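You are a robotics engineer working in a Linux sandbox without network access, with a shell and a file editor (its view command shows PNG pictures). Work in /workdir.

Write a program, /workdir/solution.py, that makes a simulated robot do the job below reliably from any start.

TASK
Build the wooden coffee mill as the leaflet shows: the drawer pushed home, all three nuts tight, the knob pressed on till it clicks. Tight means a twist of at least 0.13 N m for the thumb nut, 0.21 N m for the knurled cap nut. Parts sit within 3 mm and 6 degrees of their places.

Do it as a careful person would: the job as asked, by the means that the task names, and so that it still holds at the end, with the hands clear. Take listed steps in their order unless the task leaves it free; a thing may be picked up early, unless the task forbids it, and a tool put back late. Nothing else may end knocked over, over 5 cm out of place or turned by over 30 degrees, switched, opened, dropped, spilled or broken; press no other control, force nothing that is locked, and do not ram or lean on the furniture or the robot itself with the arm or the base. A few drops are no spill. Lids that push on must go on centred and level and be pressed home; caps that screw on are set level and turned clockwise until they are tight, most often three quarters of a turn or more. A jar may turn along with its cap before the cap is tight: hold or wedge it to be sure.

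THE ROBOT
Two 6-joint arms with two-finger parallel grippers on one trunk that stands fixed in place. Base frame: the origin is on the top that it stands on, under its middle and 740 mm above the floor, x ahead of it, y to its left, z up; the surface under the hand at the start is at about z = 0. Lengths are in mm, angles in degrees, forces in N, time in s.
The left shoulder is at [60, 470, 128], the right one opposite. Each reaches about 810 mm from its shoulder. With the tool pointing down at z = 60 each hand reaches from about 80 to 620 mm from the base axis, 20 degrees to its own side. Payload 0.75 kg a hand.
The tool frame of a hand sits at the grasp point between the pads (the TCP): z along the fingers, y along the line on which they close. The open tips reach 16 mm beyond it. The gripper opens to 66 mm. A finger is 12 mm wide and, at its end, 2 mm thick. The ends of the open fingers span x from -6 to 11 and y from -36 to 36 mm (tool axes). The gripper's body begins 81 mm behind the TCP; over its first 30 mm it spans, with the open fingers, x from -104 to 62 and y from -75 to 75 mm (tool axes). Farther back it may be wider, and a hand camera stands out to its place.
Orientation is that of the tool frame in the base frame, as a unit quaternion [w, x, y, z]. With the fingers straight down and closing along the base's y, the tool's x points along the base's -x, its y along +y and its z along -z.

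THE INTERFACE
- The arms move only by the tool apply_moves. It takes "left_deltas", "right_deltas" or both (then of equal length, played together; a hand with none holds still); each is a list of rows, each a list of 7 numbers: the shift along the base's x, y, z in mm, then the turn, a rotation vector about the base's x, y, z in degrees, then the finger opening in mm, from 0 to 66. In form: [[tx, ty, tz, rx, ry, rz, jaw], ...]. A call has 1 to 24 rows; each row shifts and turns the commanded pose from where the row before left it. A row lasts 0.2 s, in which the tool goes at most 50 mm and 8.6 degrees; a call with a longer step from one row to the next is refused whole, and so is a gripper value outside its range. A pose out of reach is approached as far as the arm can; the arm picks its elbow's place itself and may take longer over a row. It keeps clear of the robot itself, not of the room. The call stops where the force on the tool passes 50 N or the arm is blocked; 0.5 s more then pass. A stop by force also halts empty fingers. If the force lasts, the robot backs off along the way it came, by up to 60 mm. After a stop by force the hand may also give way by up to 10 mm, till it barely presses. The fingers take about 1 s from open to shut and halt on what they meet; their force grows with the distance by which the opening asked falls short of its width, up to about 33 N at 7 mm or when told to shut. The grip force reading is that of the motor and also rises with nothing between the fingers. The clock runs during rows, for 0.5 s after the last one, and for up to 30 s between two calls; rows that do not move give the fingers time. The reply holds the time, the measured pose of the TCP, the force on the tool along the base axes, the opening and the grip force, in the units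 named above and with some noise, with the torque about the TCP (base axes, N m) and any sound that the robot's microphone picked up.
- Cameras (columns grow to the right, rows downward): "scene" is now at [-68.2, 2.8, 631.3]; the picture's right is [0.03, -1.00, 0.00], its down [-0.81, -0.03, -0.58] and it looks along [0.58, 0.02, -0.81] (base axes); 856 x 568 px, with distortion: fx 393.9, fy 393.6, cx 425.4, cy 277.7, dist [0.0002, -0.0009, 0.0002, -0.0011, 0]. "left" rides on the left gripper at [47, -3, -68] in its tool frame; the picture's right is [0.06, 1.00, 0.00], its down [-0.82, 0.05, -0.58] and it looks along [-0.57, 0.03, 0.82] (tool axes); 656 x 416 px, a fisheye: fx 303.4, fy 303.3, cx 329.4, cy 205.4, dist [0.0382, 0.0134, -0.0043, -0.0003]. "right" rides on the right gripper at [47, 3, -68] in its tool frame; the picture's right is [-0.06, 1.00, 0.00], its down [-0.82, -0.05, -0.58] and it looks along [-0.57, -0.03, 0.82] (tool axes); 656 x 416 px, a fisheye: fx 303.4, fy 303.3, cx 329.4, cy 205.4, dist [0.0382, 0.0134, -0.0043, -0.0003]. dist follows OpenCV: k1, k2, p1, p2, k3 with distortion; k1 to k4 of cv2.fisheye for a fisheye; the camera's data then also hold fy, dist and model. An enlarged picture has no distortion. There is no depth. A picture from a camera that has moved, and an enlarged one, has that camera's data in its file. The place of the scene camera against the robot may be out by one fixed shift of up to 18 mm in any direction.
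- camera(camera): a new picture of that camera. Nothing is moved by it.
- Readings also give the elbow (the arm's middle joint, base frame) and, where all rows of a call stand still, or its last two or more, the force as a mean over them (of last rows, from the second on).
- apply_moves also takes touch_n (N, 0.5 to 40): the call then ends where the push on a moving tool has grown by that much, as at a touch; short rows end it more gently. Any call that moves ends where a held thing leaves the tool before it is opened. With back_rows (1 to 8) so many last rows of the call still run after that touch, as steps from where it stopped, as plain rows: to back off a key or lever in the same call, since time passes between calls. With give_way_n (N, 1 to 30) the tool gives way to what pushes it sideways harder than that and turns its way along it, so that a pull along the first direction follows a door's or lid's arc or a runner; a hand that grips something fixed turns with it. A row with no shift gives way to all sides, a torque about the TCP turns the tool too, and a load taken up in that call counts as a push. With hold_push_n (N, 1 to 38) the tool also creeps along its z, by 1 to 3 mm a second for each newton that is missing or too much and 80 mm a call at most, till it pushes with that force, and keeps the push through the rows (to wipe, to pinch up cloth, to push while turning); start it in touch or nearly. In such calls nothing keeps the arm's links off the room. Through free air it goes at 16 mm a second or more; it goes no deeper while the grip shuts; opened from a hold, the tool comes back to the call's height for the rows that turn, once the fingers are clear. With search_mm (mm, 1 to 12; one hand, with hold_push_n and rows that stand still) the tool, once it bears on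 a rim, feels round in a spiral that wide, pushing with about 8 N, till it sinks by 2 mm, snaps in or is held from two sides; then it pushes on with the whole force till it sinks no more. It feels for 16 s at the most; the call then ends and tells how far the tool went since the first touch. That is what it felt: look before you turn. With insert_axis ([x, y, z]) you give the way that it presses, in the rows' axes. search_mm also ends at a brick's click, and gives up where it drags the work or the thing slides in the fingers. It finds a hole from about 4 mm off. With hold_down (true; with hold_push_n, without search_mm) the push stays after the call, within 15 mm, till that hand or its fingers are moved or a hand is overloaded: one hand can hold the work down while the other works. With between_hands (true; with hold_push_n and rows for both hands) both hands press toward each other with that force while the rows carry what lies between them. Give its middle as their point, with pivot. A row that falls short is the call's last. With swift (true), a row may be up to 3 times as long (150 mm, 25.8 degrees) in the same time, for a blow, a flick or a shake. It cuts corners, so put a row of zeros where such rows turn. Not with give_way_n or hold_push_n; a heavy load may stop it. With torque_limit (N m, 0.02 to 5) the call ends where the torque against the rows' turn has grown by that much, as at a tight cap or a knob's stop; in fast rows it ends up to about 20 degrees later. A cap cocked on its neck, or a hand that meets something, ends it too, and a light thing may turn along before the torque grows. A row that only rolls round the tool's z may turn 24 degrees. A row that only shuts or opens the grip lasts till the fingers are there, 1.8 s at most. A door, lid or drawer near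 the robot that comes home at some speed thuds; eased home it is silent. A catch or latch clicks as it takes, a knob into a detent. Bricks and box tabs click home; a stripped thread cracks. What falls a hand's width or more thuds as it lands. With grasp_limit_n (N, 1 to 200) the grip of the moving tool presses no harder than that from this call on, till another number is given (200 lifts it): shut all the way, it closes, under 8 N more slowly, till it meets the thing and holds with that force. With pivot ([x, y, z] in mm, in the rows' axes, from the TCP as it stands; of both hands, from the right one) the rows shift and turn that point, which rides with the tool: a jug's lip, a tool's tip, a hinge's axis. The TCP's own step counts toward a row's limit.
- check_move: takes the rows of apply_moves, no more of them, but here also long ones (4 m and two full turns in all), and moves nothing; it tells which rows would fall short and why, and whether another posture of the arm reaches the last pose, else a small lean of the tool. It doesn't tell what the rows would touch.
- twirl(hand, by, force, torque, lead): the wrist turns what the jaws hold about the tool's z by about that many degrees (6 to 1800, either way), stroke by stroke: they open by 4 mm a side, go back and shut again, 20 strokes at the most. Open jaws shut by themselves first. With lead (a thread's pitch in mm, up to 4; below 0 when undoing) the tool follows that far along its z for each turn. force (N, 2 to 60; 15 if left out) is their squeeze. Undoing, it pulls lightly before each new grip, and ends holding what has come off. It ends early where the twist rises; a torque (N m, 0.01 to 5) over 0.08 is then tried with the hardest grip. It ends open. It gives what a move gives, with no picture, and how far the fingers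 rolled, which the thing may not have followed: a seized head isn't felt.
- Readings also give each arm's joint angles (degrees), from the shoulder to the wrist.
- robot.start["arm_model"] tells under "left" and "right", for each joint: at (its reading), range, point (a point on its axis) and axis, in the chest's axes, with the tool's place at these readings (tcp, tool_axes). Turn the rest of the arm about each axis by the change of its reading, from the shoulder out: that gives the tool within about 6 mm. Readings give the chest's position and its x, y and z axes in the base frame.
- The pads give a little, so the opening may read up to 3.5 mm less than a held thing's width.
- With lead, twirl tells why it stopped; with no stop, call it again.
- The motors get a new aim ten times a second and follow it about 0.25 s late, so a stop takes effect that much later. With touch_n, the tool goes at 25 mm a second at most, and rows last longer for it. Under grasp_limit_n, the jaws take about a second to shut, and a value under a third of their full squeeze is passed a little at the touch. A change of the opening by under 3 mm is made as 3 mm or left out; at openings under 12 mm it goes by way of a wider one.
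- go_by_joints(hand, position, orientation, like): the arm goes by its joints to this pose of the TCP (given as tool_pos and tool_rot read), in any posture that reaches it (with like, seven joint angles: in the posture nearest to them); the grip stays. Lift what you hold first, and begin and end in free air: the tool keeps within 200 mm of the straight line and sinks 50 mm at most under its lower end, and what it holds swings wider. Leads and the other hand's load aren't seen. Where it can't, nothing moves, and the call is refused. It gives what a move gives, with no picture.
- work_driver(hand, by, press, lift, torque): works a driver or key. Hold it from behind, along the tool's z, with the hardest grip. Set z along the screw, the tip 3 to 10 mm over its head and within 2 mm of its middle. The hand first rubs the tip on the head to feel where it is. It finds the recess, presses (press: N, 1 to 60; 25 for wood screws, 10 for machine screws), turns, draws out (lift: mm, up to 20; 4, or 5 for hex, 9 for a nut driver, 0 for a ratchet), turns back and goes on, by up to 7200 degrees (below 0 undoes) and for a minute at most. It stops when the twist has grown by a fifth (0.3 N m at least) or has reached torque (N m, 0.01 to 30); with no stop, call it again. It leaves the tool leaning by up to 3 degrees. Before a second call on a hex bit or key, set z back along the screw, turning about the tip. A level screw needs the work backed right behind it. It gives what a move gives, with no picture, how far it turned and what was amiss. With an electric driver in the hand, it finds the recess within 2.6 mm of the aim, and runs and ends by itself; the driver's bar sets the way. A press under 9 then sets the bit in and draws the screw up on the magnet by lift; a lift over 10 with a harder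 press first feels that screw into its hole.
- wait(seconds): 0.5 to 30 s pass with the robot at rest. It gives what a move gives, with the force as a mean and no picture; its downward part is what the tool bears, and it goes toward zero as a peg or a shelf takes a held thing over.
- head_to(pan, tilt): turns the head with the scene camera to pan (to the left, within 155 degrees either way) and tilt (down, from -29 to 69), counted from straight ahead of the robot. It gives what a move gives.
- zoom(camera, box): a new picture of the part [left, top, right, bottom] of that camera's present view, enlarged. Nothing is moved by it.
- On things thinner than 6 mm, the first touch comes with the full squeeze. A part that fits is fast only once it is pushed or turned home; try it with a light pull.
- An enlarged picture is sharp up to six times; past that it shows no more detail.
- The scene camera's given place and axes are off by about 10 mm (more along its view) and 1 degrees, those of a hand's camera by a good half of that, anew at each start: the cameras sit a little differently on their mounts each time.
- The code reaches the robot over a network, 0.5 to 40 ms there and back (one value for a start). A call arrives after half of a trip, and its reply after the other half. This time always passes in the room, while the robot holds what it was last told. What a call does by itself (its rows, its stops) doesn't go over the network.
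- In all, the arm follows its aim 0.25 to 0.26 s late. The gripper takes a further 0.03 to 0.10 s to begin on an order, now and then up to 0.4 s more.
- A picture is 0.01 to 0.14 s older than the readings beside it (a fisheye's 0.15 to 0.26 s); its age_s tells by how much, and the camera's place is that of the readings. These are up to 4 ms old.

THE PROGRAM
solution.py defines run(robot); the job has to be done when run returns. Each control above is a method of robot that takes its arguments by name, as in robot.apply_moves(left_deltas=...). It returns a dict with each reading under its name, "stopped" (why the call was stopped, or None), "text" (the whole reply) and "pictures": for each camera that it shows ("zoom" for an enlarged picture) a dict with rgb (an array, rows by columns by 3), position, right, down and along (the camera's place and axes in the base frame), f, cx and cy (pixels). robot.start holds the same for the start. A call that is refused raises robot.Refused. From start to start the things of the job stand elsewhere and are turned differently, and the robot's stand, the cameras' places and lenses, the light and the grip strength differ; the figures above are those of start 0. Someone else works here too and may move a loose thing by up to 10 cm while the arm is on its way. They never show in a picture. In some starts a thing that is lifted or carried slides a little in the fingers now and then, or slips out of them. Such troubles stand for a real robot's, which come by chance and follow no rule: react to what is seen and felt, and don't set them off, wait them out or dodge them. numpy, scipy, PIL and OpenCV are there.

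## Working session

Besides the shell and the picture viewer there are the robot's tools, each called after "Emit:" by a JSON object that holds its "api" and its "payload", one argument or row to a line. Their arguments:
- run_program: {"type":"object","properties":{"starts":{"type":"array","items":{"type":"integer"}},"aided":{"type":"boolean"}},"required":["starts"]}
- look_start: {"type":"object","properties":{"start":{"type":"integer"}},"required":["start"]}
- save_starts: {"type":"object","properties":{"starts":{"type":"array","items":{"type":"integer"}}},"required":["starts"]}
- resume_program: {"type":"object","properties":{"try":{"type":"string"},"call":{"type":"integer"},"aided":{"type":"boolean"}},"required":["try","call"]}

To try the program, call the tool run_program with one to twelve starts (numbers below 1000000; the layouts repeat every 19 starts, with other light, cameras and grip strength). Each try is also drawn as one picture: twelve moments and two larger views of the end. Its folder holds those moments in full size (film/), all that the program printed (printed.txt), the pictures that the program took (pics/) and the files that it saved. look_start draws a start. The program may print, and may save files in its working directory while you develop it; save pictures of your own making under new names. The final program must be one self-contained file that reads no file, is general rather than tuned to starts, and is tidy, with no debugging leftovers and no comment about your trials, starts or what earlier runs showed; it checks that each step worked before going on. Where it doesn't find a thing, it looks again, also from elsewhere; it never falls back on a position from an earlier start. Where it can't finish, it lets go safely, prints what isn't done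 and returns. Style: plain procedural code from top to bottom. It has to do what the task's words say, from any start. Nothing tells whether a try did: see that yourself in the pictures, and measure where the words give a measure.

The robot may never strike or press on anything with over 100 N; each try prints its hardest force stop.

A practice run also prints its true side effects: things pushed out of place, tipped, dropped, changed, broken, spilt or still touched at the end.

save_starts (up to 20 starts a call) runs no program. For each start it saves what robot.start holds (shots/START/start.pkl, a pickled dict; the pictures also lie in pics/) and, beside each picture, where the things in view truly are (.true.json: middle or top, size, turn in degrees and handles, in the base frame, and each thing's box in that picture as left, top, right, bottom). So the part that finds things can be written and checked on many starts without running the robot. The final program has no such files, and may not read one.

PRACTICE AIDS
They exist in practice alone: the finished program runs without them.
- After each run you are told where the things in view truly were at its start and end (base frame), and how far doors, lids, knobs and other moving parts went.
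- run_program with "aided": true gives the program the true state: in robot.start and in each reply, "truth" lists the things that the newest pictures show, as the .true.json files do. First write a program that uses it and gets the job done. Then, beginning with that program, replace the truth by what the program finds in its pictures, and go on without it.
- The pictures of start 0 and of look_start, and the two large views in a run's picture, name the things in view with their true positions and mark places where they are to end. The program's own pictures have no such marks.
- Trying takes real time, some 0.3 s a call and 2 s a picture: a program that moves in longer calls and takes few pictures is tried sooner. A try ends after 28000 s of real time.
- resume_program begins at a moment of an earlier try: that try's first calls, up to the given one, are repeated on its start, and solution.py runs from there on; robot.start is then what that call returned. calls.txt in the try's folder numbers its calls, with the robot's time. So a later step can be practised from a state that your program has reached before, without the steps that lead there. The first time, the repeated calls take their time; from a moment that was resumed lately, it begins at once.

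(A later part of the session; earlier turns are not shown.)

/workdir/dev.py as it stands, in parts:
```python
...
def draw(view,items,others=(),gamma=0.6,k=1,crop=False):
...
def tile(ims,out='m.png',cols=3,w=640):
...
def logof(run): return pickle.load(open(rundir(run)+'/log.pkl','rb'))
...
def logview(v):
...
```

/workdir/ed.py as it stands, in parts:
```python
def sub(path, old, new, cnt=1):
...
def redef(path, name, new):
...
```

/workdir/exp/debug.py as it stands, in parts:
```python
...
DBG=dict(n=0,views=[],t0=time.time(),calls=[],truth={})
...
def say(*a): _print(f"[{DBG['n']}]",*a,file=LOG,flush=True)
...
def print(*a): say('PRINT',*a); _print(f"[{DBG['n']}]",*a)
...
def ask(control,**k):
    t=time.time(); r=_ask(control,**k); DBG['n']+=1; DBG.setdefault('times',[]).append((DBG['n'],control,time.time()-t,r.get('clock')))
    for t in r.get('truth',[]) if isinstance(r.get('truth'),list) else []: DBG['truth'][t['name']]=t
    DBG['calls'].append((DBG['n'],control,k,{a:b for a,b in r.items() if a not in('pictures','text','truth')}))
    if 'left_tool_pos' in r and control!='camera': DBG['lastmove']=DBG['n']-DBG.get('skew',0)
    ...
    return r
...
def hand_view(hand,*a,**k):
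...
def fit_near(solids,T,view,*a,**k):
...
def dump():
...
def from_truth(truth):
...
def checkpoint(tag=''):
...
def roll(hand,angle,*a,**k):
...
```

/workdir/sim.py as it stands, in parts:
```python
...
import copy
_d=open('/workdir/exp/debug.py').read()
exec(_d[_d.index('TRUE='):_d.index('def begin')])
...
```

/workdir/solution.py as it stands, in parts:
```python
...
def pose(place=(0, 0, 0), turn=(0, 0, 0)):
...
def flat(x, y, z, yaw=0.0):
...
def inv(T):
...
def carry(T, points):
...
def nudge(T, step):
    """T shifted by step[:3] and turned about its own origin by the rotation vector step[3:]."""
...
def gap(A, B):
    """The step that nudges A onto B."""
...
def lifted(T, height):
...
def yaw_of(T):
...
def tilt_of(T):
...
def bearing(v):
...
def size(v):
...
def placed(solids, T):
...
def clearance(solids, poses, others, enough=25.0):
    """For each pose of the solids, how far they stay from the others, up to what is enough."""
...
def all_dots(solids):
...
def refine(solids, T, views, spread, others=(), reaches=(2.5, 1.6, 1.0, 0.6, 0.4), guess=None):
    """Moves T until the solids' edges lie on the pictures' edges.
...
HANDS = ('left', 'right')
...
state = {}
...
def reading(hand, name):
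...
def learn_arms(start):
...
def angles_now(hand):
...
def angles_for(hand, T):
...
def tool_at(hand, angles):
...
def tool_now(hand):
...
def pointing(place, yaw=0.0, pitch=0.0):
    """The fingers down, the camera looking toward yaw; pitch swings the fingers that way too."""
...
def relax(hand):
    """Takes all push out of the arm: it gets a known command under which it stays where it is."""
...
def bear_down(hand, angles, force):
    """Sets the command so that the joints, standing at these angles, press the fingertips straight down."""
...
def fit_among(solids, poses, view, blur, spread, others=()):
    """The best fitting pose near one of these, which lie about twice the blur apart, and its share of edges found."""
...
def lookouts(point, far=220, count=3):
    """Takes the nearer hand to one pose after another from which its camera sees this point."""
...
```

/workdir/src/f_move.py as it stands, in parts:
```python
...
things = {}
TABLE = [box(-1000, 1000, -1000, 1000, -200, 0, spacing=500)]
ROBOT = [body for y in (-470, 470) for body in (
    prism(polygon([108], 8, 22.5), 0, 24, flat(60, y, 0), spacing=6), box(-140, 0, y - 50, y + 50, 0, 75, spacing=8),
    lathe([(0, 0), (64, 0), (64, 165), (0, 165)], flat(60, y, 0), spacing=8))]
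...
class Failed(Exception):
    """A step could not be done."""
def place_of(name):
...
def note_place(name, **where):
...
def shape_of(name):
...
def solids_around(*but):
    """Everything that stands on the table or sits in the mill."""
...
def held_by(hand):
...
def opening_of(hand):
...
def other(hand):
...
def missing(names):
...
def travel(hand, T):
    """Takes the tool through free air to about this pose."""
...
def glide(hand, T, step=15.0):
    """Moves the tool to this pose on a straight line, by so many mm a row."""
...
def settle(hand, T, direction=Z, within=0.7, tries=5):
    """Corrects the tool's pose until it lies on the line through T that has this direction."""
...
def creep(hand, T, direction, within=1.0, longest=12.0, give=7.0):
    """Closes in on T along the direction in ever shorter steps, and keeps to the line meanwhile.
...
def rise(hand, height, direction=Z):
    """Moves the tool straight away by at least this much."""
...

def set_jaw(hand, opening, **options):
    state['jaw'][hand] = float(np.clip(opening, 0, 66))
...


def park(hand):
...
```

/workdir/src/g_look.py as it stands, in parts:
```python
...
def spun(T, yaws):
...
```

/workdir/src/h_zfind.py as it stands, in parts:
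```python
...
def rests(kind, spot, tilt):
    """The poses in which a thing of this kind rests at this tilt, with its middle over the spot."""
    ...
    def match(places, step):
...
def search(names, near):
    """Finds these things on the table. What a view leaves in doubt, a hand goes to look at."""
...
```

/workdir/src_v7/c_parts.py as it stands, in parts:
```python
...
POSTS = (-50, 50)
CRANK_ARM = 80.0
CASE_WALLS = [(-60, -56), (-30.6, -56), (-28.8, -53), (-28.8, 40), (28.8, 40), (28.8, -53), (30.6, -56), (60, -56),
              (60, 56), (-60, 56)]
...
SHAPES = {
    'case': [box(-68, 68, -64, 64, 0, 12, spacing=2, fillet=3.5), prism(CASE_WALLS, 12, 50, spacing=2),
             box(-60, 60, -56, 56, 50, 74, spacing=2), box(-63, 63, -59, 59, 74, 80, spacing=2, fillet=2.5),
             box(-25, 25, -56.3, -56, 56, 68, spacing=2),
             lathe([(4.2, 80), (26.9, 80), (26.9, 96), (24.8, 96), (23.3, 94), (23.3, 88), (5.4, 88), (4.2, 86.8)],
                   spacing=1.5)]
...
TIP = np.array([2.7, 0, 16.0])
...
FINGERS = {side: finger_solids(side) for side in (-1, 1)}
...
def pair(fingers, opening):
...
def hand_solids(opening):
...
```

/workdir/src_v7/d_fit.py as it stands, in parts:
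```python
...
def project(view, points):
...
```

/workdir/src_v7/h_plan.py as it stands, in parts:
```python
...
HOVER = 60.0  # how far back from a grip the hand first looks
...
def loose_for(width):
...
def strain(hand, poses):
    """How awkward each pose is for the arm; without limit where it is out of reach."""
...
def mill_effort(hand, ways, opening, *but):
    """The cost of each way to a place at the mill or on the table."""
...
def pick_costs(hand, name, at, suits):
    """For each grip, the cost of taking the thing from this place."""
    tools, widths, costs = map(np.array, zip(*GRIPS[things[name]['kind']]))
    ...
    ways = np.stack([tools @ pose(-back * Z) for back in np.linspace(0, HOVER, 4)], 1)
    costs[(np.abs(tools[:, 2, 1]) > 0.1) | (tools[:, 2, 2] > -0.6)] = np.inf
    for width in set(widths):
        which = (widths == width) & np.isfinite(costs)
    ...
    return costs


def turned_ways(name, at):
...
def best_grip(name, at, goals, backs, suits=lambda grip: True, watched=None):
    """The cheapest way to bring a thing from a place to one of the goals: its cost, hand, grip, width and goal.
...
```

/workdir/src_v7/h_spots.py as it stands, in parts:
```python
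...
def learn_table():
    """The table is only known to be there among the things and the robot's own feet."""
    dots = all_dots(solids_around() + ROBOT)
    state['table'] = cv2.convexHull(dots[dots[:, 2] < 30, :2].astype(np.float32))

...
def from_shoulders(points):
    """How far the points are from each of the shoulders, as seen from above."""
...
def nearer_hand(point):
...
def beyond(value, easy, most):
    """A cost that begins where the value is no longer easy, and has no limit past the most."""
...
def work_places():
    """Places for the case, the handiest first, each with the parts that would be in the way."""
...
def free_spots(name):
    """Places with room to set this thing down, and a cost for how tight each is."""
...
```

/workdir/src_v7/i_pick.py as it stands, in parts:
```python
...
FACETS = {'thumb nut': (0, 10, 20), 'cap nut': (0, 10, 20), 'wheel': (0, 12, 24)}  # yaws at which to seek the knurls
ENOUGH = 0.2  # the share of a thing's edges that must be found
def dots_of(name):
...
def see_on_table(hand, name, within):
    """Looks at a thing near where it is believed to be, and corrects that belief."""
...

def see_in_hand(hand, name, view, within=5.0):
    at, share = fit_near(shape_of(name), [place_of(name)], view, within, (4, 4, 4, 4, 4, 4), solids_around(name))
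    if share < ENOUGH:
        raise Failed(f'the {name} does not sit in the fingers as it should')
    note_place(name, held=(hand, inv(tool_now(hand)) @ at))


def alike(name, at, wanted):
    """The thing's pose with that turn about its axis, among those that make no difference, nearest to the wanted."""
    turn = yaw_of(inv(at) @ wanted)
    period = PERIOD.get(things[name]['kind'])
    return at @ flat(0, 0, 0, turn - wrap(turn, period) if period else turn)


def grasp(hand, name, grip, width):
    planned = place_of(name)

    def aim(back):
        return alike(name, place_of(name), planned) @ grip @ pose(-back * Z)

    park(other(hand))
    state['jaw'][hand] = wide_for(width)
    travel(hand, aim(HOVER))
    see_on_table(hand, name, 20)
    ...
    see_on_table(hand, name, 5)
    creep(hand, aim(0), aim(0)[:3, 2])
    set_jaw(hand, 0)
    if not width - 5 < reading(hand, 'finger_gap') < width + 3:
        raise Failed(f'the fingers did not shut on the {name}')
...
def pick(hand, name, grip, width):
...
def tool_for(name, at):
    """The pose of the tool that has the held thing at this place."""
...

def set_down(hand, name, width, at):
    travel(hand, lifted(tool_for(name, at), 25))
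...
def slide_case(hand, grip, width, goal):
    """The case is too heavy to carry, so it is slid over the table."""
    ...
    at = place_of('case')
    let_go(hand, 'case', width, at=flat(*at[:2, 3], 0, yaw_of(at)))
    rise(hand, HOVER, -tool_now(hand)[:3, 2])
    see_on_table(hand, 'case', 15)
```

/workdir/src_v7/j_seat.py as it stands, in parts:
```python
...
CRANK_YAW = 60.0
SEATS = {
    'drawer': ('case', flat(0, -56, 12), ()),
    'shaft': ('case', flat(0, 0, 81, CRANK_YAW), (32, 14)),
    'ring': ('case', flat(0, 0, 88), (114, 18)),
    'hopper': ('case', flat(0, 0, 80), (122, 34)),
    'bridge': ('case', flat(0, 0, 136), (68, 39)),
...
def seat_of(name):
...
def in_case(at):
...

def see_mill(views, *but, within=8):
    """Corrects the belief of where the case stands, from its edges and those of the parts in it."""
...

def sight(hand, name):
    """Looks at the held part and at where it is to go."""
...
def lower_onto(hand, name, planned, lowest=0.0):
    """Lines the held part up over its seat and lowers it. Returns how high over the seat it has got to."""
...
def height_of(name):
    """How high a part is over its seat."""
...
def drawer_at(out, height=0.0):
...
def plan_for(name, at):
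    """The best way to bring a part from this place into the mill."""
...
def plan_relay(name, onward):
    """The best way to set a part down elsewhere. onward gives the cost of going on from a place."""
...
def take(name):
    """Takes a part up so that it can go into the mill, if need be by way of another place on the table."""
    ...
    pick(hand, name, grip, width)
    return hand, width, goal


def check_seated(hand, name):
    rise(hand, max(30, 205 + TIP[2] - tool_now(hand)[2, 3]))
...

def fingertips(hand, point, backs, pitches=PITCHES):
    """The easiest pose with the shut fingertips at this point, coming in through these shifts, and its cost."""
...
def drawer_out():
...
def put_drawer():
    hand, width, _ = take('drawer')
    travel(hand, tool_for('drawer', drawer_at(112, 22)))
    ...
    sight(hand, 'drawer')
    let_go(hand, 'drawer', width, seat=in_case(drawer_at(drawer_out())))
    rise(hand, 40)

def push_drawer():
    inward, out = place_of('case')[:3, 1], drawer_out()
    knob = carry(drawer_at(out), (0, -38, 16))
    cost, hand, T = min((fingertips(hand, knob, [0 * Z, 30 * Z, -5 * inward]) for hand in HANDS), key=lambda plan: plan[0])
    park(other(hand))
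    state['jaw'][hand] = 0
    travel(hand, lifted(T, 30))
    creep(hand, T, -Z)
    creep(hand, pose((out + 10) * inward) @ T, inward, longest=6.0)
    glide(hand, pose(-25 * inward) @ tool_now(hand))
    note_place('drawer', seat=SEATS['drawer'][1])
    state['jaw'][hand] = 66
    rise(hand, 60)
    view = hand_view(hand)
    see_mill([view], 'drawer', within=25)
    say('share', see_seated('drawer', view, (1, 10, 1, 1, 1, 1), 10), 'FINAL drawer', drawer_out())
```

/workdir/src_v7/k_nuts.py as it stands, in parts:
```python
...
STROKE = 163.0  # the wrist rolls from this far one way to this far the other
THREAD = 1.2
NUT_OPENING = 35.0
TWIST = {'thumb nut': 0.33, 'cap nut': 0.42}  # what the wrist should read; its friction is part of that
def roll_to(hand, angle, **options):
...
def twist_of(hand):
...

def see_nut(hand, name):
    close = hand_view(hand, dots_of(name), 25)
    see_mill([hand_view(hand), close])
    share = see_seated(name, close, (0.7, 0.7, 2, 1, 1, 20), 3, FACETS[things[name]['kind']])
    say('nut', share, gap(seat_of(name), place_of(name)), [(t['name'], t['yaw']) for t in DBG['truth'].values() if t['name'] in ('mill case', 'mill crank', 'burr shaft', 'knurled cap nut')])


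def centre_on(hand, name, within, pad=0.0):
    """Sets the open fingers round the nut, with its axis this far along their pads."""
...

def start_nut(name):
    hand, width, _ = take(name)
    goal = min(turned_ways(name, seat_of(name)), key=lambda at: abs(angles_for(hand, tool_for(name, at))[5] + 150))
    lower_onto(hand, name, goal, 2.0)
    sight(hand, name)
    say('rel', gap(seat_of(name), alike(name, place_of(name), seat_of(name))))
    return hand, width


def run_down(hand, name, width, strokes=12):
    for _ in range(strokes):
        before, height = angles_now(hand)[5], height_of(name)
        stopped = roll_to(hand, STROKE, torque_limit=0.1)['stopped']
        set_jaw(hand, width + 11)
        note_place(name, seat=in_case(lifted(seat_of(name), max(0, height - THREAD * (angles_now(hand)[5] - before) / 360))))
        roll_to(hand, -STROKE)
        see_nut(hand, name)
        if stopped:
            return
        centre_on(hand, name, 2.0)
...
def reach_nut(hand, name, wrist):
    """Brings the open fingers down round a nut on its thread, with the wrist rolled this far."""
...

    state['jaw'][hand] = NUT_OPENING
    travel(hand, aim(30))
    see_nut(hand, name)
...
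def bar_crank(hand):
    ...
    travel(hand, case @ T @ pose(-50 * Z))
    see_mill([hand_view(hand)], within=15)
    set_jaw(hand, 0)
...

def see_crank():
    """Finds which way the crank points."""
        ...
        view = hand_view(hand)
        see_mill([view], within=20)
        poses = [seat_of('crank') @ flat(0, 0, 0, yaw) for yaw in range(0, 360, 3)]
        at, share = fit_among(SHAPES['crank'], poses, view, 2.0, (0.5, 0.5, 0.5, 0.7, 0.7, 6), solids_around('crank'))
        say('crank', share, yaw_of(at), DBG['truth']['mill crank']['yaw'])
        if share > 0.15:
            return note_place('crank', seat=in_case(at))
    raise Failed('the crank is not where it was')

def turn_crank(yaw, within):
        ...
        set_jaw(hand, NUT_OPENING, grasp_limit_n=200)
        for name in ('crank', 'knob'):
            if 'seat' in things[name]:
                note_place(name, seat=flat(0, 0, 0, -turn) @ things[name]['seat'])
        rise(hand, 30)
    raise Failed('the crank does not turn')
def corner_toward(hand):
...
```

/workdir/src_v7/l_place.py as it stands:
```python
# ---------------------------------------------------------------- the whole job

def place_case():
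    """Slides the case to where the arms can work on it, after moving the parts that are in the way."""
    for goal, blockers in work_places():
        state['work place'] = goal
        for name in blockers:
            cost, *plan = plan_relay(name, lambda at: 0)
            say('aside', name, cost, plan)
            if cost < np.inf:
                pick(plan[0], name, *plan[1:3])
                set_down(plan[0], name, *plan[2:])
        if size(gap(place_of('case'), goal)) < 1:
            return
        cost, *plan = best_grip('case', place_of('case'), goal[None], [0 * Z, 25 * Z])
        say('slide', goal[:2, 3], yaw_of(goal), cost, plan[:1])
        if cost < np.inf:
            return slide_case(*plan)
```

```bash
cd /workdir && python3 - <<'E'
from ed import *
p='src/h_spots.py'
sub(p,"""    dots = all_dots(solids_around() + ROBOT)
""","""    feet = all_dots(ROBOT)
    dots = np.vstack([feet[feet[:, 0] > 0]] + [dots_of(name) for name in things if not missing([name])])
""")
p='src/h_plan.py'
sub(p,"""    costs[(np.abs(tools[:, 2, 1]) > 0.1) | (tools[:, 2, 2] > -0.6)] = np.inf
""","""    costs[(np.abs(tools[:, 2, 1]) > 0.14) | (tools[:, 2, 2] > -0.6)] = np.inf
    for tried in state['tried'].get((hand, name), []):
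        costs += 3 * np.exp(-4 * ((tools - tried)[:, :3, :3] ** 2).sum((1, 2)))
""")
sub(p,'"""For each grip, the cost of taking the thing from this place."""','"""For each grip, the cost of taking the thing from this place. Grips that have been tried in vain cost more."""')
p='src/i_pick.py'
redef(p,'see_in_hand','''
def see_in_hand(hand, name, view, within=5.0):
    """Corrects the belief of how the thing sits in the fingers; it may have slid or swung between the pads."""
    tool, held, others = tool_now(hand), things[name]['held'][1], solids_around(name)
    fits = [fit_near(shape_of(name), [tool @ held], view, within, (4, 4, 4, 4, 4, 4), others)]
    if fits[0][1] < max(ENOUGH, 0.75 * things[name].get('share', 0.4)):
        poses = [tool @ pose((0, 0, out), (0, swing, 0)) @ held for swing in range(-30, 31, 10) for out in (-5, 0, 5, 10)]
        fits.append(fit_near(shape_of(name), poses, hand_view(hand, dots_of(name), 18), 12, (6, 4, 6, 4, 10, 4), others))
    at, share = max(fits, key=lambda fit: fit[1])
    if share < 0.16:
        raise Failed(f'the {name} does not sit in the fingers as it should')
    note_place(name, held=(hand, inv(tool) @ at), share=share)
''')
sub(p,"""    creep(hand, aim(0), aim(0)[:3, 2])
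    set_jaw(hand, 0)
""","""    state['trying'] = (hand, name), aim(0)
    if creep(hand, aim(0), aim(0)[:3, 2]) > 5:
        raise Failed(f'the fingers do not get round the {name}')
    set_jaw(hand, 0, grasp_limit_n=200)
""")
redef(p,'let_go','''
def let_go(hand, name, **where):
    relax(hand)
    note_place(name, **where)
    set_jaw(hand, loose_for(reading(hand, 'finger_gap') + 2))
''')
redef(p,'set_down','''
def set_down(hand, name, at):
    travel(hand, lifted(tool_for(name, at), 25))
    creep(hand, tool_for(name, lifted(at, -2)), -Z, give=4.0)
    let_go(hand, name, at=nudge(at, gap(at, place_of(name)) * [1, 1, 0, 0, 0, 1]))
    back_off(hand, 40)
''')
sub(p,"""    let_go(hand, 'case', width, at=flat(*at[:2, 3], 0, yaw_of(at)))
    rise(hand, HOVER, -tool_now(hand)[:3, 2])
    see_on_table(hand, 'case', 15)""","""    let_go(hand, 'case', at=flat(*at[:2, 3], 0, yaw_of(at)))
    back_off(hand, 90)
    find_mill()""")
sub('src/f_move.py','''def set_jaw(''','''def back_off(hand, length):
    rise(hand, length, -tool_now(hand)[:3, 2])


def set_jaw(''')

p='src/j_seat.py'
s=open(p).read()
a=s.index('def see_mill'); b=s.index('def sight(')
s=s[:a]+'''def mill_solids(*but):
    """The case with the large parts that sit in it, in its own frame, and everything else that may hide them."""
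    names = [name for name in ('drawer', 'hopper', 'bridge') if name in state['done'] and name not in but]
    solids = SHAPES['case'] + [body for name in names for body in placed(shape_of(name), things[name]['seat'])]
    return solids, all_but('case', *names)


def all_but(*names):
    return [body for name in things if name not in names and not missing([name])
            for body in placed(shape_of(name), place_of(name))]


def see_mill(views, within=8):
    """Corrects the belief of where the case stands."""
    solids, others = mill_solids()
    at, _ = fit_near(solids, [place_of('case')], views[0], within, (8, 8, 2, 0.4, 0.4, 4), others)
    at, share = refine(solids, at, views, (2, 2, 2, 0.4, 0.4, 1), others, (0.8, 0.5, 0.4))
    if share < 0.12:
        raise Failed('the case is not where it was')
    note_place('case', at=at)


def find_mill():
    """Finds the case again, where it may have been shifted and turned."""
    case = place_of('case')
    poses = spun(flat(*case[:2, 3], 0, yaw_of(case)), sorted(range(-42, 43, 7), key=abs))
    for hand in lookouts(carry(case, 70 * Z), 250, 4, (15, 0, 30)):
        solids, others = mill_solids()
        view = hand_view(hand)
        at, share = max((fit_near(solids, poses, view, within, (30, 30, 2, 0.4, 0.4, 10), others) for within in (35, 120)),
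                        key=lambda fit: fit[1])
        if share > ENOUGH:
            return note_place('case', at=at)
    raise Failed('the case is nowhere to be seen')


def see_seated(name, view, spread=(1, 1, 0.2, 0.5, 0.5, 6), within=2.0, yaws=(0,)):
    at, share = fit_near(shape_of(name), spun(place_of(name), yaws), view, within, spread, all_but(name))
    if share > 0.12:
        note_place(name, seat=in_case(at))
    return share


'''+s[b:]
open(p,'w').write(s)
sub(p,"def mill_solids(*but):","def mill_solids():")
sub(p," if name in state['done'] and name not in but]"," if name in state['done']]")
sub(p,"set_down(hand, name, width, at)","set_down(hand, name, at)")
s=open(p).read()
a=s.index('def check_seated'); b=s.index('def fingertips(')
s=s[:a]+'''def look_at_seat(name):
    """Looks from the side whether a part is at its seat or over it. Returns its pose, if it is."""
    seat = inv(place_of('case')) @ seat_of(name)
    dots = carry(seat, all_dots(shape_of(name)))
    yaws = FACETS.get(things[name]['kind'], {'shaft': range(-30, 30, 10), 'crank': range(-9, 10, 3)}.get(name, [0]))
    shifts = np.arange(0, 90, 1.5)[:, None] * -Y if name == 'drawer' else np.arange(0, 22, 1.5)[:, None] * Z
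    spread = (0.7, 3, 0.7, 1, 1, 1) if name == 'drawer' else (0.7, 0.7, 3, 3, 3, 10)
    for hand in lookouts(carry(place_of('case'), dots[dots[:, 2] > dots[:, 2].max() - 20].mean(0)), 180, 4, (36, 24, 12)):
        close = hand_view(hand, carry(place_of('case'), dots), 22)
        see_mill([hand_view(hand), close], 15)
        poses = [place_of('case') @ pose(shift) @ T for shift in shifts for T in spun(seat, yaws)]
        at, share = fit_among(shape_of(name), poses, close, 0.8, spread, all_but(name))
        say('SEAT', name, round(share, 2), gap(np.eye(4), inv(seat_of(name)) @ at))
        if share > ENOUGH:
            return at


def check_seat(name):
    """Makes sure that a part is home. If it isn't, notes where it has stuck."""
    at = look_at_seat(name)
    if at is None:
        note_place(name)
        raise Failed(f'the {name} is not at its seat')
    miss = gap(np.eye(4), inv(seat_of(name)) @ at)
    short = -miss[1] if name == 'drawer' else miss[2]
    if short > (2.0 if name == 'drawer' else 3.5) or size(miss[3:5]) > 6:
        note_place(name, **({'seat': in_case(at)} if name in FASTENED else {'at': at}))
        raise Failed(f'the {name} is not home')
    note_place(name, seat=in_case(seat_of(name) @ flat(0, 0, 0, miss[5] * (name in ('shaft', 'crank')))))


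ENGAGED = {'shaft': 3, 'ring': 3, 'hopper': 8, 'bridge': 10, 'collar': 12, 'wheel': 4, 'crank': 5, 'knob': 11}
FASTENED = ('drawer', 'thumb nut 1', 'thumb nut 2', 'cap nut', 'knob')


def slide_on(name):
    hand, goal = take(name)
    for _ in range(3):
        lower_onto(hand, name, goal)
        sight(hand, name)
        say('rel', gap(seat_of(name), alike(name, place_of(name), seat_of(name))))
        if height_of(name) < ENGAGED[name]:
            break
        checkpoint('perched')
        rise(hand, 12)
    else:
        raise Failed(f'the {name} does not go on')
    let_go(hand, name, seat=in_case(alike(name, seat_of(name), place_of(name))))
    back_off(hand, 30)


'''+s[b:]
open(p,'w').write(s)
sub(p,"    return hand, width, goal\n","    return hand, goal\n")
sub(p,"hand, width, _ = take('drawer')","hand, _ = take('drawer')")
sub(p,"let_go(hand, 'drawer', width, seat","let_go(hand, 'drawer', seat")
redef(p,'push_drawer','''
def push_drawer():
    inward, out = place_of('case')[:3, 1], drawer_out()
    before = carry(drawer_at(out), (0, -56, 9))
    cost, hand, T = min((fingertips(hand, before, [0 * Z, 40 * Z, 5 * inward]) for hand in HANDS), key=lambda plan: plan[0])
    if cost == np.inf:
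        raise Failed('no hand gets in front of the drawer')
    free = clearance(pair(FINGERS, 0), T[None], placed(SHAPES['drawer'], drawer_at(out)))[0]
    park(other(hand))
    state['jaw'][hand] = 0
    travel(hand, lifted(T, 40))
    creep(hand, T, -Z)
    creep(hand, pose((1.15 * free + out + 7) * inward) @ T, inward, longest=6.0)
    glide(hand, pose(-20 * inward) @ tool_now(hand))
    rise(hand, 60)
''')

p='src/k_nuts.py'
redef(p,'see_nut','''
def see_nut(hand, name):
    close = hand_view(hand, dots_of(name), 25)
    see_mill([hand_view(hand), close])
    if see_seated(name, close, (0.7, 0.7, 2, 1, 1, 20), 3, FACETS[things[name]['kind']]) < 0.12:
        raise Failed(f'the {name} is not on its thread')
    say('nut', gap(seat_of(name), place_of(name)))
''')
redef(p,'start_nut','''
def start_nut(name):
    """Sets a nut on the end of its thread. Returns the hand, which still holds it."""
    hand, _ = take(name)
    goal = min(turned_ways(name, seat_of(name)), key=lambda at: abs(angles_for(hand, tool_for(name, at))[5] + 150))
    for _ in range(3):
        lower_onto(hand, name, goal, 2.0)
        sight(hand, name)
        miss, held = gap(seat_of(name), place_of(name)), things[name]['held'][1]
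        say('rel', gap(seat_of(name), alike(name, place_of(name), seat_of(name))), 'held', held[:3, 3], tilt_of(held))
        if size(miss[:2]) < 2.8:
            note_place(name, seat=in_case(lifted(seat_of(name), miss[2])))
            if size(held[:2, 3]) > 2.5 or tilt_of(held) < 175:
                let_go(hand, name, seat=things[name]['seat'])
                centre_on(hand, name, 0.0)
            return hand
        rise(hand, 12)
    raise Failed(f'the {name} does not go on its thread')
''')
redef(p,'run_down','''
def run_down(hand, name):
    """Turns a nut down its thread, stroke by stroke, till it bears."""
    for _ in range(14):
        if state['jaw'][hand]:
            centre_on(hand, name, 2.0)
            set_jaw(hand, 0, grasp_limit_n=15)
        before, height = angles_now(hand)[5], height_of(name)
        stopped = roll_to(hand, STROKE, torque_limit=0.1)['stopped']
        set_jaw(hand, NUT_OPENING)
        note_place(name, seat=in_case(lifted(seat_of(name), max(0, height - THREAD * (angles_now(hand)[5] - before) / 360))))
        roll_to(hand, -STROKE)
        see_nut(hand, name)
        if stopped and height_of(name) < 4.5:
            return
    raise Failed(f'the {name} does not run down its thread')
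''')
redef(p,'tighten','''
def tighten(hand, name):
    wanted = TWIST[things[name]['kind']]
    for _ in range(6):
        centre_on(hand, name, 1.2, 2.0)
        set_jaw(hand, 0, grasp_limit_n=200)
        firm, twists = reading(hand, 'finger_gap'), [0.0]
        while twists[-1] < wanted and angles_now(hand)[5] < STROKE - 10 and reading(hand, 'finger_gap') > firm - 2:
            roll(hand, 8, 4.1)
            twists.append(twist_of(hand))
        say('twists', np.array(twists))
        roll(hand, -3)
        set_jaw(hand, NUT_OPENING)
        if twists[-1] >= wanted:
            return
        roll_to(hand, -STROKE)
        see_nut(hand, name)
    raise Failed(f'the {name} does not get tight')
''')
sub(p,"NUT_OPENING = 35.0","NUT_OPENING = 34.5")
sub(p,"""    state['jaw'][hand] = NUT_OPENING
    travel(hand, aim(30))""","""    park(other(hand))
    state['jaw'][hand] = NUT_OPENING
    travel(hand, aim(30))""")
sub(p,"see_mill([hand_view(hand)], within=15)","see_mill([hand_view(hand)], 15)")
sub(p,"see_mill([view], within=20)","see_mill([view], 20)")
sub(p,"say('crank', share, yaw_of(at), DBG['truth']['mill crank']['yaw'])","say('crank', share, yaw_of(at), yaw_of(in_case(at)))")
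sub(p,"""        if share > 0.15:
            return note_place('crank', seat=in_case(at))
""","""        if share > 0.14:
            return note_crank(yaw_of(in_case(at)))
""")
sub(p,"def see_crank():",'''def note_crank(yaw):
    """Notes which way the crank points in the case's frame; the shaft and the knob turn with it."""
    note_place('shaft', seat=SEATS['shaft'][1] @ flat(0, 0, 0, yaw - CRANK_YAW))
    for name in ('crank', 'knob'):
        if 'seat' in things[name]:
            note_place(name, seat=in_case(seat_of(name)))


def see_crank():''')
sub(p,"""        for name in ('crank', 'knob'):
            if 'seat' in things[name]:
                note_place(name, seat=flat(0, 0, 0, -turn) @ things[name]['seat'])
""","""        note_crank(yaw)
""")
sub(p,"""        at, share = fit_among(SHAPES['crank'], poses, view, 2.0, (0.5, 0.5, 0.5, 0.7, 0.7, 6), solids_around('crank'))
""","""        solids = SHAPES['crank'] + placed(SHAPES['knob'], SEATS['knob'][1]) * ('seat' in things['knob'])
        at, share = fit_among(solids, poses, view, 2.0, (0.5, 0.5, 0.5, 0.7, 0.7, 6), solids_around('crank', 'knob'))
""")
open(p,'a').write('''

def screw_on(name):
    if 'seat' in things[name]:
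        hand = nearer_hand(seat_of(name)[:3, 3])
        reach_nut(hand, name, -150)
    else:
        hand = start_nut(name)
    if name == 'cap nut':
        bar_crank(other(hand))
    run_down(hand, name)
    tighten(hand, name)
    if name == 'cap nut':
        back_off(other(hand), 60)
    rise(hand, 50)
    if name == 'cap nut':
        park(other(hand))
        see_crank()


def put_knob():
    hand = nearer_hand(place_of('knob')[:3, 3])
    if plan_for('knob', place_of('knob'))[0] > 8:
        turn_crank(corner_toward(hand), 10)
    state['clicked'] = False
    slide_on('knob')


def press_knob():
    """Presses harder and harder till the knob clicks. It is over a corner of the base then, so the mill won't tip."""
    hand = nearer_hand(seat_of('crank')[:3, 3])
    turn_crank(corner_toward(hand), 8)

    def aim(height):
        return pointing(carry(seat_of('knob'), (KNOB_HEIGHT + height) * Z), bearing(-T[:3, 0])) @ pose(-TIP)

    cost, _, T = fingertips(hand, carry(seat_of('knob'), (KNOB_HEIGHT + 4) * Z), [0 * Z, 25 * Z], [0])
    if cost == np.inf:
        raise Failed('no hand gets over the knob')
    travel(hand, aim(28))
    close = hand_view(hand, dots_of('knob'), 20)
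    see_mill([hand_view(hand), close])
    see_seated('crank', close)
    set_jaw(hand, 0)
    creep(hand, aim(8), -Z, 2.0)
    settle(hand, aim(8))
    creep(hand, aim(-6), -Z, give=3.0)
    angles = angles_now(hand)
    say('contact', gap(aim(0), tool_now(hand)))
    for force in range(4, 53, 4):
        if bear_down(hand, angles, force)['stopped'] or state['clicked']:
            break
    say('pressed', force, gap(tool_at(hand, angles), tool_now(hand)))
    bear_down(hand, angles, 0)
    relax(hand)
    rise(hand, 30)
    if not state['clicked']:
        raise Failed('the knob does not click')
''')
sub('src/c_parts.py',"CRANK_ARM = 80.0","CRANK_ARM = 80.0\nKNOB_HEIGHT = 38.2")
open('src/l_place.py','w').write('''# ---------------------------------------------------------------- the whole job

def place_case():
    """Slides the case to where the arms can work on it, after moving the parts that are in the way."""
    for goal, blockers in work_places():
        state['work place'] = goal
        for name in blockers:
            cost, *plan = plan_relay(name, lambda at: 0)
            say('aside', name, cost, plan[:1])
            if cost < np.inf:
                hand, grip, width, at = plan
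                pick(hand, name, grip, width)
                set_down(hand, name, at)
        if size(gap(place_of('case'), goal)) < 1:
            return
        cost, *plan = best_grip('case', place_of('case'), goal[None], [0 * Z, 25 * Z])
        say('slide', goal[:2, 3], yaw_of(goal), cost, plan[:1])
        if cost < np.inf:
            slide_case(*plan)
            state['work place'] = place_of('case')
            if size(gap(place_of('case'), goal)) > 22:
                raise Failed('the case has not followed the hand all the way')
            return


def do_step(name):
    if name == 'case':
        return place_case()
    begun = 'seat' in things[name]
    if name == 'drawer':
        if not begun:
            put_drawer()
        push_drawer()
    elif name == 'knob':
        if not begun:
            put_knob()
        if not state['clicked']:
            press_knob()
        turn_crank(CRANK_YAW, 2.5)
    elif name in FASTENED:
        screw_on(name)
    elif not begun:
        slide_on(name)
    check_seat(name)


def put_aside(hand, name):
    """Sets a held part down on a free spot nearby, upright if it is held so."""
    at = place_of(name)
    spots, costs = free_spots(name)
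    costs += np.linalg.norm(spots - at[:3, 3], axis=1) / 300 + beyond(from_shoulders(spots)[HANDS.index(hand)], 450, 600)
    kind, spot = things[name]['kind'], spots[costs.argmin()]
    goals = [T for tilt in RESTS.get(kind, [0, 90]) for rest in rests(kind, spot, tilt)[:1]
             for turn in ROUND for T in turned_ways(name, nudge(rest, [0, 0, 0, 0, 0, turn]))]
    tools = tool_for(name, np.array(goals))
    costs = strain(hand, tools) + np.array([tilt_of(T) for T in goals]) / 3 + 30 * np.abs(tools[:, 2, 1])
    best = np.argsort(costs)[:60]
    costs = costs[best] + np.minimum(mill_effort(hand, tools[best, None], loose_for(reading(hand, 'finger_gap'))), 200)
    set_down(hand, name, goals[best[costs.argmin()]])


def free_hand(hand):
    """Empties the hand safely, and takes it out of the way."""
    name = held_by(hand)
    if name == 'case':
        let_go(hand, name, at=flat(*place_of(name)[:2, 3], 0, yaw_of(place_of(name))))
    elif name:
        try:
            if reading(hand, 'finger_gap') < 5:
                see_in_hand(hand, name, hand_view(hand))
        except Failed:
            note_place(name)
        else:
            if name == 'drawer' and size(gap(drawer_at(drawer_out()), place_of(name))) < 12 and drawer_out() < 100:
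                glide(hand, tool_for(name, drawer_at(110, 2)), 5.0)
            rise(hand, 20)
            put_aside(hand, name)
    if reading(hand, 'finger_gap') > 3 and not state['jaw'][hand]:
        set_jaw(hand, loose_for(reading(hand, 'finger_gap') + 2))
    if clearance(hand_solids(opening_of(hand)), tool_now(hand)[None], solids_around() + TABLE)[0] < 20:
        back_off(hand, 50)


def recover(name):
    """After a mishap: frees the hands, and finds out where the mill and the part in question are now."""
    for hand in HANDS:
        free_hand(hand)
    if 'trying' in state:
        key, tool = state.pop('trying')
        state['tried'].setdefault(key, []).append(tool)
    find_mill()
    if 'crank' in state['done']:
        see_crank()
    part, near = state.get('handled', (name, place_of('case')[:3, 3]))
    if part == 'case':
        return
    for hand in lookouts(near, 220, 1):
        if 'at' in things[part]:
            try:
                return see_on_table(hand, part, 15)
            except Failed:
                pass
    note_place(part)
    at = look_at_seat(part) if part == name else None
    if at is None:
        search([part], near)
    else:
        note_place(part, seat=in_case(at))


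def run(robot):
    state.update(robot=robot, reading=robot.start, head=np.eye(4), clicked=False, done=[], tried={})
    learn_arms(robot.start)
    try:
        survey()
        checkpoint('surveyed')
        build()
    except (Failed, robot.Refused) as trouble:
        print(f'Stopped: {trouble}. Not done:', ', '.join(name for name in SEATS if name not in state['done']))
    for hand in HANDS:
        try:
            free_hand(hand)
            park(hand)
        except (Failed, robot.Refused) as trouble:
            print(f'The {hand} hand is not clear: {trouble}')


def build():
    for name in ['case', *SEATS]:
        attempt = 0
        while name not in state['done']:
            try:
                if attempt:
                    recover(name)
                do_step(name)
                state['done'].append(name)
                state.pop('handled', None)
                checkpoint(name)
            except Failed as trouble:
                attempt += 1
                if attempt == 6:
                    raise
                print(f'Trying again, as {trouble}.')
                checkpoint('failed')
''')
sub('src/i_pick.py',"""    planned = place_of(name)

""","""    planned = place_of(name)
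    state['handled'] = name, planned[:3, 3]

""")
E
cat > exp/full.py <<'E'
_run=run
def run(robot):
  try: _run(robot)
  except Exception:
    import traceback; print(traceback.format_exc()[-700:])
  finally: checkpoint(); dump()
_survey=survey
def survey():
    _survey()
    if 'mill case' not in DBG['truth']: return
    TR=from_truth(DBG['truths']); K=TR['case']['at']@inv(place_of('case')); out=[]
    for n,t in things.items():
        if 'at' not in t: out.append(n+' MISSING'); continue
        mid=all_dots(shape_of(n)).mean(0); e=min([size(carry(v['at'],mid)-carry(t['at'],mid)) for v in TR.values() if v['kind']==t['kind']] or [-1])
        if e>6: out.append(f'{n} {e:.0f}')
    print('survey off:',out,'case',gap(TR['case']['at'],place_of('case'))[[0,1,5]],round(time.time()-DBG['t0']),'s')
E
cat > exp/e30.py <<'E'
def build(): pass
E
python3 - <<'E'
from ed import *
p='exp/debug.py'
sub(p,"""DBG['truth'][t['name']]=t
""","""DBG['truth'][t['name']]=t; DBG['truths']=[u for u in DBG.get('truths',[]) if u['name']!=t['name'] or t['name']=='thumb nut' and size(np.subtract(u['centre'],t['centre']))>15]+[t]
""")
open('exp/debug.py','a').write('''_fit_at=fit_at
def fit_at(view,kind,spot,*a):
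    r=_fit_at(view,kind,spot,*a); say('FIT_AT',view['camera'],kind,spot[:2],'%.2f'%r[0],r[1][:3,3],round(tilt_of(r[1]))); return r
''')
E
./build.sh exp/debug.py exp/full.py exp/e30.py && python3 -m pyflakes solution.py 2>&1 | head
```

```text
2340 solution.py
python3.13: No module named pyflakes
```

```bash
cd /workdir && cat > chk.py <<'E'
import ast,builtins,symtable,sys,re
src=open('solution.py').read(); top=symtable.symtable(src,'s','exec'); names={s.get_name() for s in top.get_symbols() if s.is_assigned() or s.is_imported() or s.is_namespace()}|set(dir(builtins))
used=set()
def walk(t):
    for s in t.get_symbols():
        if s.is_referenced() and (s.is_global() or t is top):
            used.add(s.get_name())
            if s.get_name() not in names: print('undefined',s.get_name(),'in',t.get_name())
        if t is not top and s.is_local() and not s.is_referenced() and s.get_name()!='_' and not any(s.get_name() in [x.get_name() for x in c.get_symbols()] for c in t.get_children()) and '-v' in sys.argv: print('unused local',s.get_name(),t.get_name())
    for c in t.get_children(): walk(c)
walk(top)
print('unused',[s.get_name() for s in top.get_symbols() if s.get_name() not in used])
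tree=ast.parse(src); defs={}
for n in tree.body:
    if isinstance(n,ast.FunctionDef): defs.setdefault(n.name,n)
for n in ast.walk(tree):
    if isinstance(n,ast.Call) and isinstance(n.func,ast.Name) and n.func.id in defs and not any(isinstance(a,ast.Starred) for a in n.args):
        a=defs[n.func.id].args; k=len(n.args)
        if (k>len(a.args) and not a.vararg) or k+len(n.keywords)<len(a.args)-len(a.defaults): print('args',n.func.id,n.lineno)
E
python3 chk.py
```

```text
unused ['finger_solids', 'finger_screen', 'Image', 'begin', 'restore', 'again']
```

Emit:
{"api": "run_program", "payload": {
  "starts": [8,13],
  "aided": true
}}

```text
start 8: the program ran to its end; ended at 292 s after 158 calls; force stops 0; side effects: none; picture: runs/030_start8/film.png
truly, at the start (base frame, mm): mill case middle [10.0, 131.0, 75.0], turned 93.0 degrees; burr shaft middle [-101.0, 74.0, 53.0], turned -11.0 degrees; ring burr middle [-127.0, 152.0, 7.0], turned -3.0 degrees; mill hopper middle [146.0, -295.0, 22.0], turned -1.0 degrees; bearing bridge middle [36.0, -80.0, 2.0], turned -5.0 degrees; nylon collar middle [226.0, 407.0, 4.0], turned 117.0 degrees; notched wheel middle [104.0, 28.0, 2.0], turned -3.0 degrees; mill crank middle [-63.0, 314.0, 10.0], turned 165.0 degrees; mill drawer middle [179.0, 284.0, 17.0], turned 71.0 degrees; thumb nut middle [229.0, 45.0, 4.0], turned 56.0 degrees; thumb nut middle [185.0, -141.0, 4.0], turned 76.0 degrees; knurled cap nut middle [-168.0, 245.0, 7.0], turned 144.0 degrees; crank knob middle [124.0, 181.0, 11.0], turned 35.0 degrees; shaft block middle [-96.0, -27.0, 5.0], turned 95.0 degrees
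truly, at the end (base frame, mm): mill case middle [10.0, 131.0, 75.0], turned 93.0 degrees; burr shaft middle [-101.0, 74.0, 53.0], turned -11.0 degrees; ring burr middle [-127.0, 152.0, 7.0], turned -3.0 degrees; mill hopper middle [146.0, -295.0, 22.0], turned -1.0 degrees; bearing bridge middle [36.0, -80.0, 2.0], turned -5.0 degrees; nylon collar middle [226.0, 407.0, 4.0], turned 117.0 degrees; notched wheel middle [104.0, 28.0, 2.0], turned -3.0 degrees; mill crank middle [-63.0, 314.0, 10.0], turned 165.0 degrees; mill drawer middle [179.0, 284.0, 17.0], turned 71.0 degrees; thumb nut middle [229.0, 45.0, 4.0], turned 56.0 degrees; knurled cap nut middle [-168.0, 245.0, 7.0], turned 144.0 degrees; crank knob middle [124.0, 181.0, 11.0], turned 35.0 degrees
[157] survey off: ['leaflet 20', 'collar 6', 'block 9'] case [-2.23  0.41  0.82] 392 s
[158] real time 395 {'head_to': (9, 16), 'camera': (21, 23), 'apply_moves': (45, 125), 'go_by_joints': (2, 1), 'zoom': (81, 119)} began 09:39:54

start 13: the program ran to its end; ended at 335 s after 207 calls; force stops 0; side effects: none; picture: runs/030_start13/film.png
truly, at the start (base frame, mm): mill case middle [351.0, -136.0, 72.0], turned -98.0 degrees; burr shaft middle [157.0, -209.0, 49.0], turned -136.0 degrees; ring burr middle [479.0, -179.0, 3.0], turned 106.0 degrees; mill hopper middle [458.0, 65.0, 19.0], turned -11.0 degrees; bearing bridge middle [168.0, -1.0, -1.0], turned -20.0 degrees; nylon collar middle [364.0, -37.0, 0.0], turned 113.0 degrees; notched wheel middle [219.0, -76.0, -2.0], turned -93.0 degrees; mill crank middle [330.0, -311.0, 6.0], turned -166.0 degrees; mill drawer middle [253.0, -463.0, 14.0], turned 54.0 degrees; thumb nut middle [254.0, 112.0, 0.0], turned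 -112.0 degrees; thumb nut middle [267.0, 49.0, 0.0], turned 172.0 degrees; knurled cap nut middle [427.0, -359.0, 3.0], turned 146.0 degrees; crank knob middle [488.0, -98.0, 8.0], turned 33.0 degrees; shaft block middle [436.0, -17.0, 2.0], turned -96.0 degrees; leaflet middle [651.0, -95.0, 126.0], turned -101.0 degrees
truly, at the end (base frame, mm): mill case middle [351.0, -136.0, 72.0], turned -98.0 degrees; burr shaft middle [157.0, -209.0, 49.0], turned -136.0 degrees; ring burr middle [479.0, -179.0, 3.0], turned 106.0 degrees; mill hopper middle [458.0, 65.0, 19.0], turned -11.0 degrees; bearing bridge middle [168.0, -1.0, -1.0], turned -20.0 degrees; nylon collar middle [364.0, -37.0, 0.0], turned 113.0 degrees; notched wheel middle [219.0, -76.0, -2.0], turned -93.0 degrees; mill crank middle [330.0, -311.0, 6.0], turned -166.0 degrees; mill drawer middle [253.0, -463.0, 14.0], turned 54.0 degrees; thumb nut middle [254.0, 112.0, 0.0], turned -112.0 degrees; thumb nut middle [267.0, 49.0, 0.0], turned 172.0 degrees; knurled cap nut middle [427.0, -359.0, 3.0], turned 146.0 degrees; crank knob middle [488.0, -98.0, 8.0], turned 33.0 degrees
[206] survey off: ['leaflet 10', 'block 9'] case [-4.29  0.49 -0.37] 457 s
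[207] real time 460 {'go_by_joints': (2, 1), 'zoom': (107, 141), 'apply_moves': (49, 128), 'head_to': (14, 29), 'camera': (35, 38)} began 09:39:54
```

```bash
cd /workdir && for s in 8 13; do echo == $s; grep "FIT_AT" runs/030_start$s/log.txt | sed 's/FIT_AT//; s/\.[0-9]* / /g; s/\.[0-9]*\]/]/g' >/dev/null; grep FIT_AT runs/030_start$s/log.txt | python3 -c "
import sys,re
out=[]
for l in sys.stdin:
    m=re.match(r'\[(\d+)\] FIT_AT (\w+) ([a-z ]+) \[(.*?)\] (\S+) \[(.*?)\] (\d+)',l); p=[round(float(x)) for x in m[6].split()]
    out.append(f'{m[1]}{m[2][0]} {m[3]} {p[0]},{p[1]} {m[5][1:]}'+(f' t{m[7]}' if int(m[7])>5 else ''))
print(' | '.join(out))"; done
```

```text
== 8
9s case -15,152 .37 | 58s drawer 207,277 .60 | 59s hopper 148,-293 .50 | 60s bridge 37,-80 .49 | 61s crank -29,302 .56 | 62s wheel 104,28 .39 | 63s collar 220,407 .54 | 64s thumb nut 228,47 .48 | 65s thumb nut 187,-140 .48 | 66s knob 137,193 .47 t82 | 67s ring 368,455 .05 t90 | 68s ring 92,-293 .01 | 69s ring -52,-53 .07 | 70s ring 90,309 .02 t90 | 71s ring -18,304 .03 t90 | 72s shaft 353,460 .05 t96 | 73s shaft 103,-284 .02 | 74s shaft -21,-71 .02 | 75s shaft 126,-354 .03 t96 | 76s shaft -14,67 .02 t96 | 77s block -97,-29 .09 | 78s block 120,-286 .02 | 79s block 102,327 .04 | 80s block 366,490 .07 t90 | 81s block -58,155 .04 t90 | 82s cap nut 357,476 .07 | 83s cap nut -24,-69 .03 t90 | 84s cap nut 115,-258 .02 | 85s cap nut 90,29 .02 | 86s cap nut 216,51 .05 | 89r block -93,-32 .32 | 93l cap nut 358,479 .01 | 97r ring -48,-65 .03 | 101l ring 358,445 .01 t90 | 104l ring -145,-45 .05 t90 | 105l ring 12,-248 .06 t90 | 106l ring 91,-261 .04 | 107l ring -28,301 .03 | 108l ring 84,187 .04 t90 | 109l shaft -102,73 .39 | 110l cap nut 14,-244 .12 t90 | 111l cap nut 112,-266 .02 t90 | 112l cap nut 15,-203 .10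 t90 | 113l cap nut -108,325 .01 t180 | 114l cap nut -235,-294 .00 t90 | 118r cap nut 22,-256 .00 | 121r cap nut 2,-201 .00 | 124r ring 27,-266 .00 t90 | 127r ring -115,-44 .02 t90 | 131l ring -171,256 .03 | 132l ring 76,285 .03 t90 | 133l ring 106,202 .03 | 134l ring 1,244 .01 t90 | 135l cap nut -172,246 .27 | 136l cap nut 99,304 .04 t90 | 137l cap nut -111,329 .02 | 138l cap nut 110,192 .02 | 139l cap nut -2,228 .01 | 146l cap nut -173,242 .31 | 150s ring -127,163 .54 | 151s ring -170,255 .02 | 152s ring 103,317 .02 | 153s ring 14,223 .03 t90 | 154s ring -239,408 .02 | 157l ring -130,150 .48
== 13
9s case 355,-120 .39 | 64s drawer 275,-483 .47 | 65s hopper 454,65 .48 | 66s bridge 164,0 .44 | 67s crank 365,-301 .57 | 68s wheel 216,-75 .34 | 69s collar 360,-36 .46 | 70s thumb nut 264,50 .52 | 71s thumb nut 251,113 .49 | 72s knob 502,-88 .26 t83 | 73s knob 383,561 .10 t83 | 74s knob 330,566 .07 t83 | 75s knob 280,571 .08 t83 | 76s knob 167,548 .05 t83 | 77s ring 411,-353 .04 | 78s ring 168,-212 .07 t90 | 79s ring 124,-18 .02 | 80s ring 264,61 .04 t90 | 81s ring 344,-276 .04 t90 | 82s shaft 358,-298 .03 | 83s shaft 153,-208 .32 | 84s block 431,-18 .20 | 85s block 421,-363 .05 t90 | 86s block 41,-18 .01 t90 | 87s block 252,580 .08 t90 | 88s block 492,-192 .09 | 89s cap nut 421,-359 .29 | 90s cap nut 373,-281 .02 | 91s cap nut 144,-209 .01 | 92s cap nut 279,26 .01 | 93s cap nut 208,-47 .03 | 96r cap nut 424,-359 .22 | 99r cap nut 424,-360 .18 | 102r knob 501,-88 .36 t82 | 105r block 433,-20 .21 | 109r block 431,-18 .13 | 113l block 267,583 .08 t90 | 117r ring 159,-217 .01 | 120r ring 475,-178 .36 | 121r block 404,-186 .03 t90 | 122r block 538,60 .01 t90 | 123r block 489,-238 .02 | 124r block 488,-118 .02 t90 | 125r block 441,-123 .03 | 126r cap nut 513,-213 .01 | 127r cap nut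 560,27 .02 | 128r cap nut 600,127 .04 t90 | 129r cap nut 540,-71 .01 | 130r cap nut 566,-330 .00 t90 | 133r block 409,-372 .04 | 134r block 437,-222 .01 t90 | 135r block 363,-506 .01 | 136r block 508,-625 .00 t90 | 137r block 253,-15 .02 | 138r cap nut 419,-359 .20 | 139r cap nut 418,-359 .22 | 140r cap nut 287,43 .05 | 141r cap nut 622,430 .13 t180 | 142r cap nut 506,-651 .00 | 145r cap nut 424,-359 .22 | 148r cap nut 424,-359 .18 | 151r cap nut 424,-360 .22 | 154r cap nut 424,-359 .20 | 158s block 443,-21 .20 | 159s block 282,58 .05 t90 | 160s block 189,-43 .05 | 161s block 269,97 .06 t90 | 162s block 225,-62 .04 t90 | 163s cap nut 265,110 .16 | 164s cap nut 278,47 .15 | 165s cap nut 222,-22 .09 | 166s cap nut 190,368 .02 t180 | 167s cap nut 324,325 .00 t90 | 170r block 433,-19 .21 | 173r block 427,-16 .18 | 177l cap nut 246,120 .00 t90 | 180l cap nut 261,56 .00 t90 | 183l block 268,115 .05 t90 | 187s block 421,-350 .04 t90 | 188s block 431,-4 .16 | 189s block 371,-277 .06 t90 | 190s block 125,14 .06 t90 | 191s block 561,-632 .03 | 192s cap nut 421,-346 .26 | 193s cap nut 145,-187 .04 t180 | 194s cap nut 195,-218 .07 | 195s cap nut 280,-305 .09 | 196s cap nut 366,-289 .11 | 199r cap nut 424,-359 .21 | 202r cap nut 423,-359 .28 | 206r block 428,-17 .22
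```

```bash
cd /workdir && cat > an30.py <<'E'
exec(open('dev.py').read())
L=logof(sys.argv[1]); ims=[]
for v in L['views']:
    if str(v['n']) in sys.argv[2:]:
        V=logview(v); k,T,s,_=v['fits'][0]; p=project(V,carry(T,all_dots(SHAPES[k]))); a=np.maximum(p.min(0)-25,0).astype(int); b=(p.max(0)+25).astype(int)
        kk=max(1,round(440/(b-a).max()))
        for it in ([],[(SHAPES[k],T)]): ims.append(draw(V,it,k=kk,gamma=1)[a[1]*kk:b[1]*kk,a[0]*kk:b[0]*kk])
tile(ims,cols=4,w=420)
E
python3 an30.py 30_13 96 99 105 109
```

```text
Traceback (most recent call last):
  File "/workdir/an30.py", line 8, in <module>
    tile(ims,cols=4,w=420)
    ~~~~^^^^^^^^^^^^^^^^^^
  File "<string>", line 23, in tile
ValueError: max() iterable argument is empty
```

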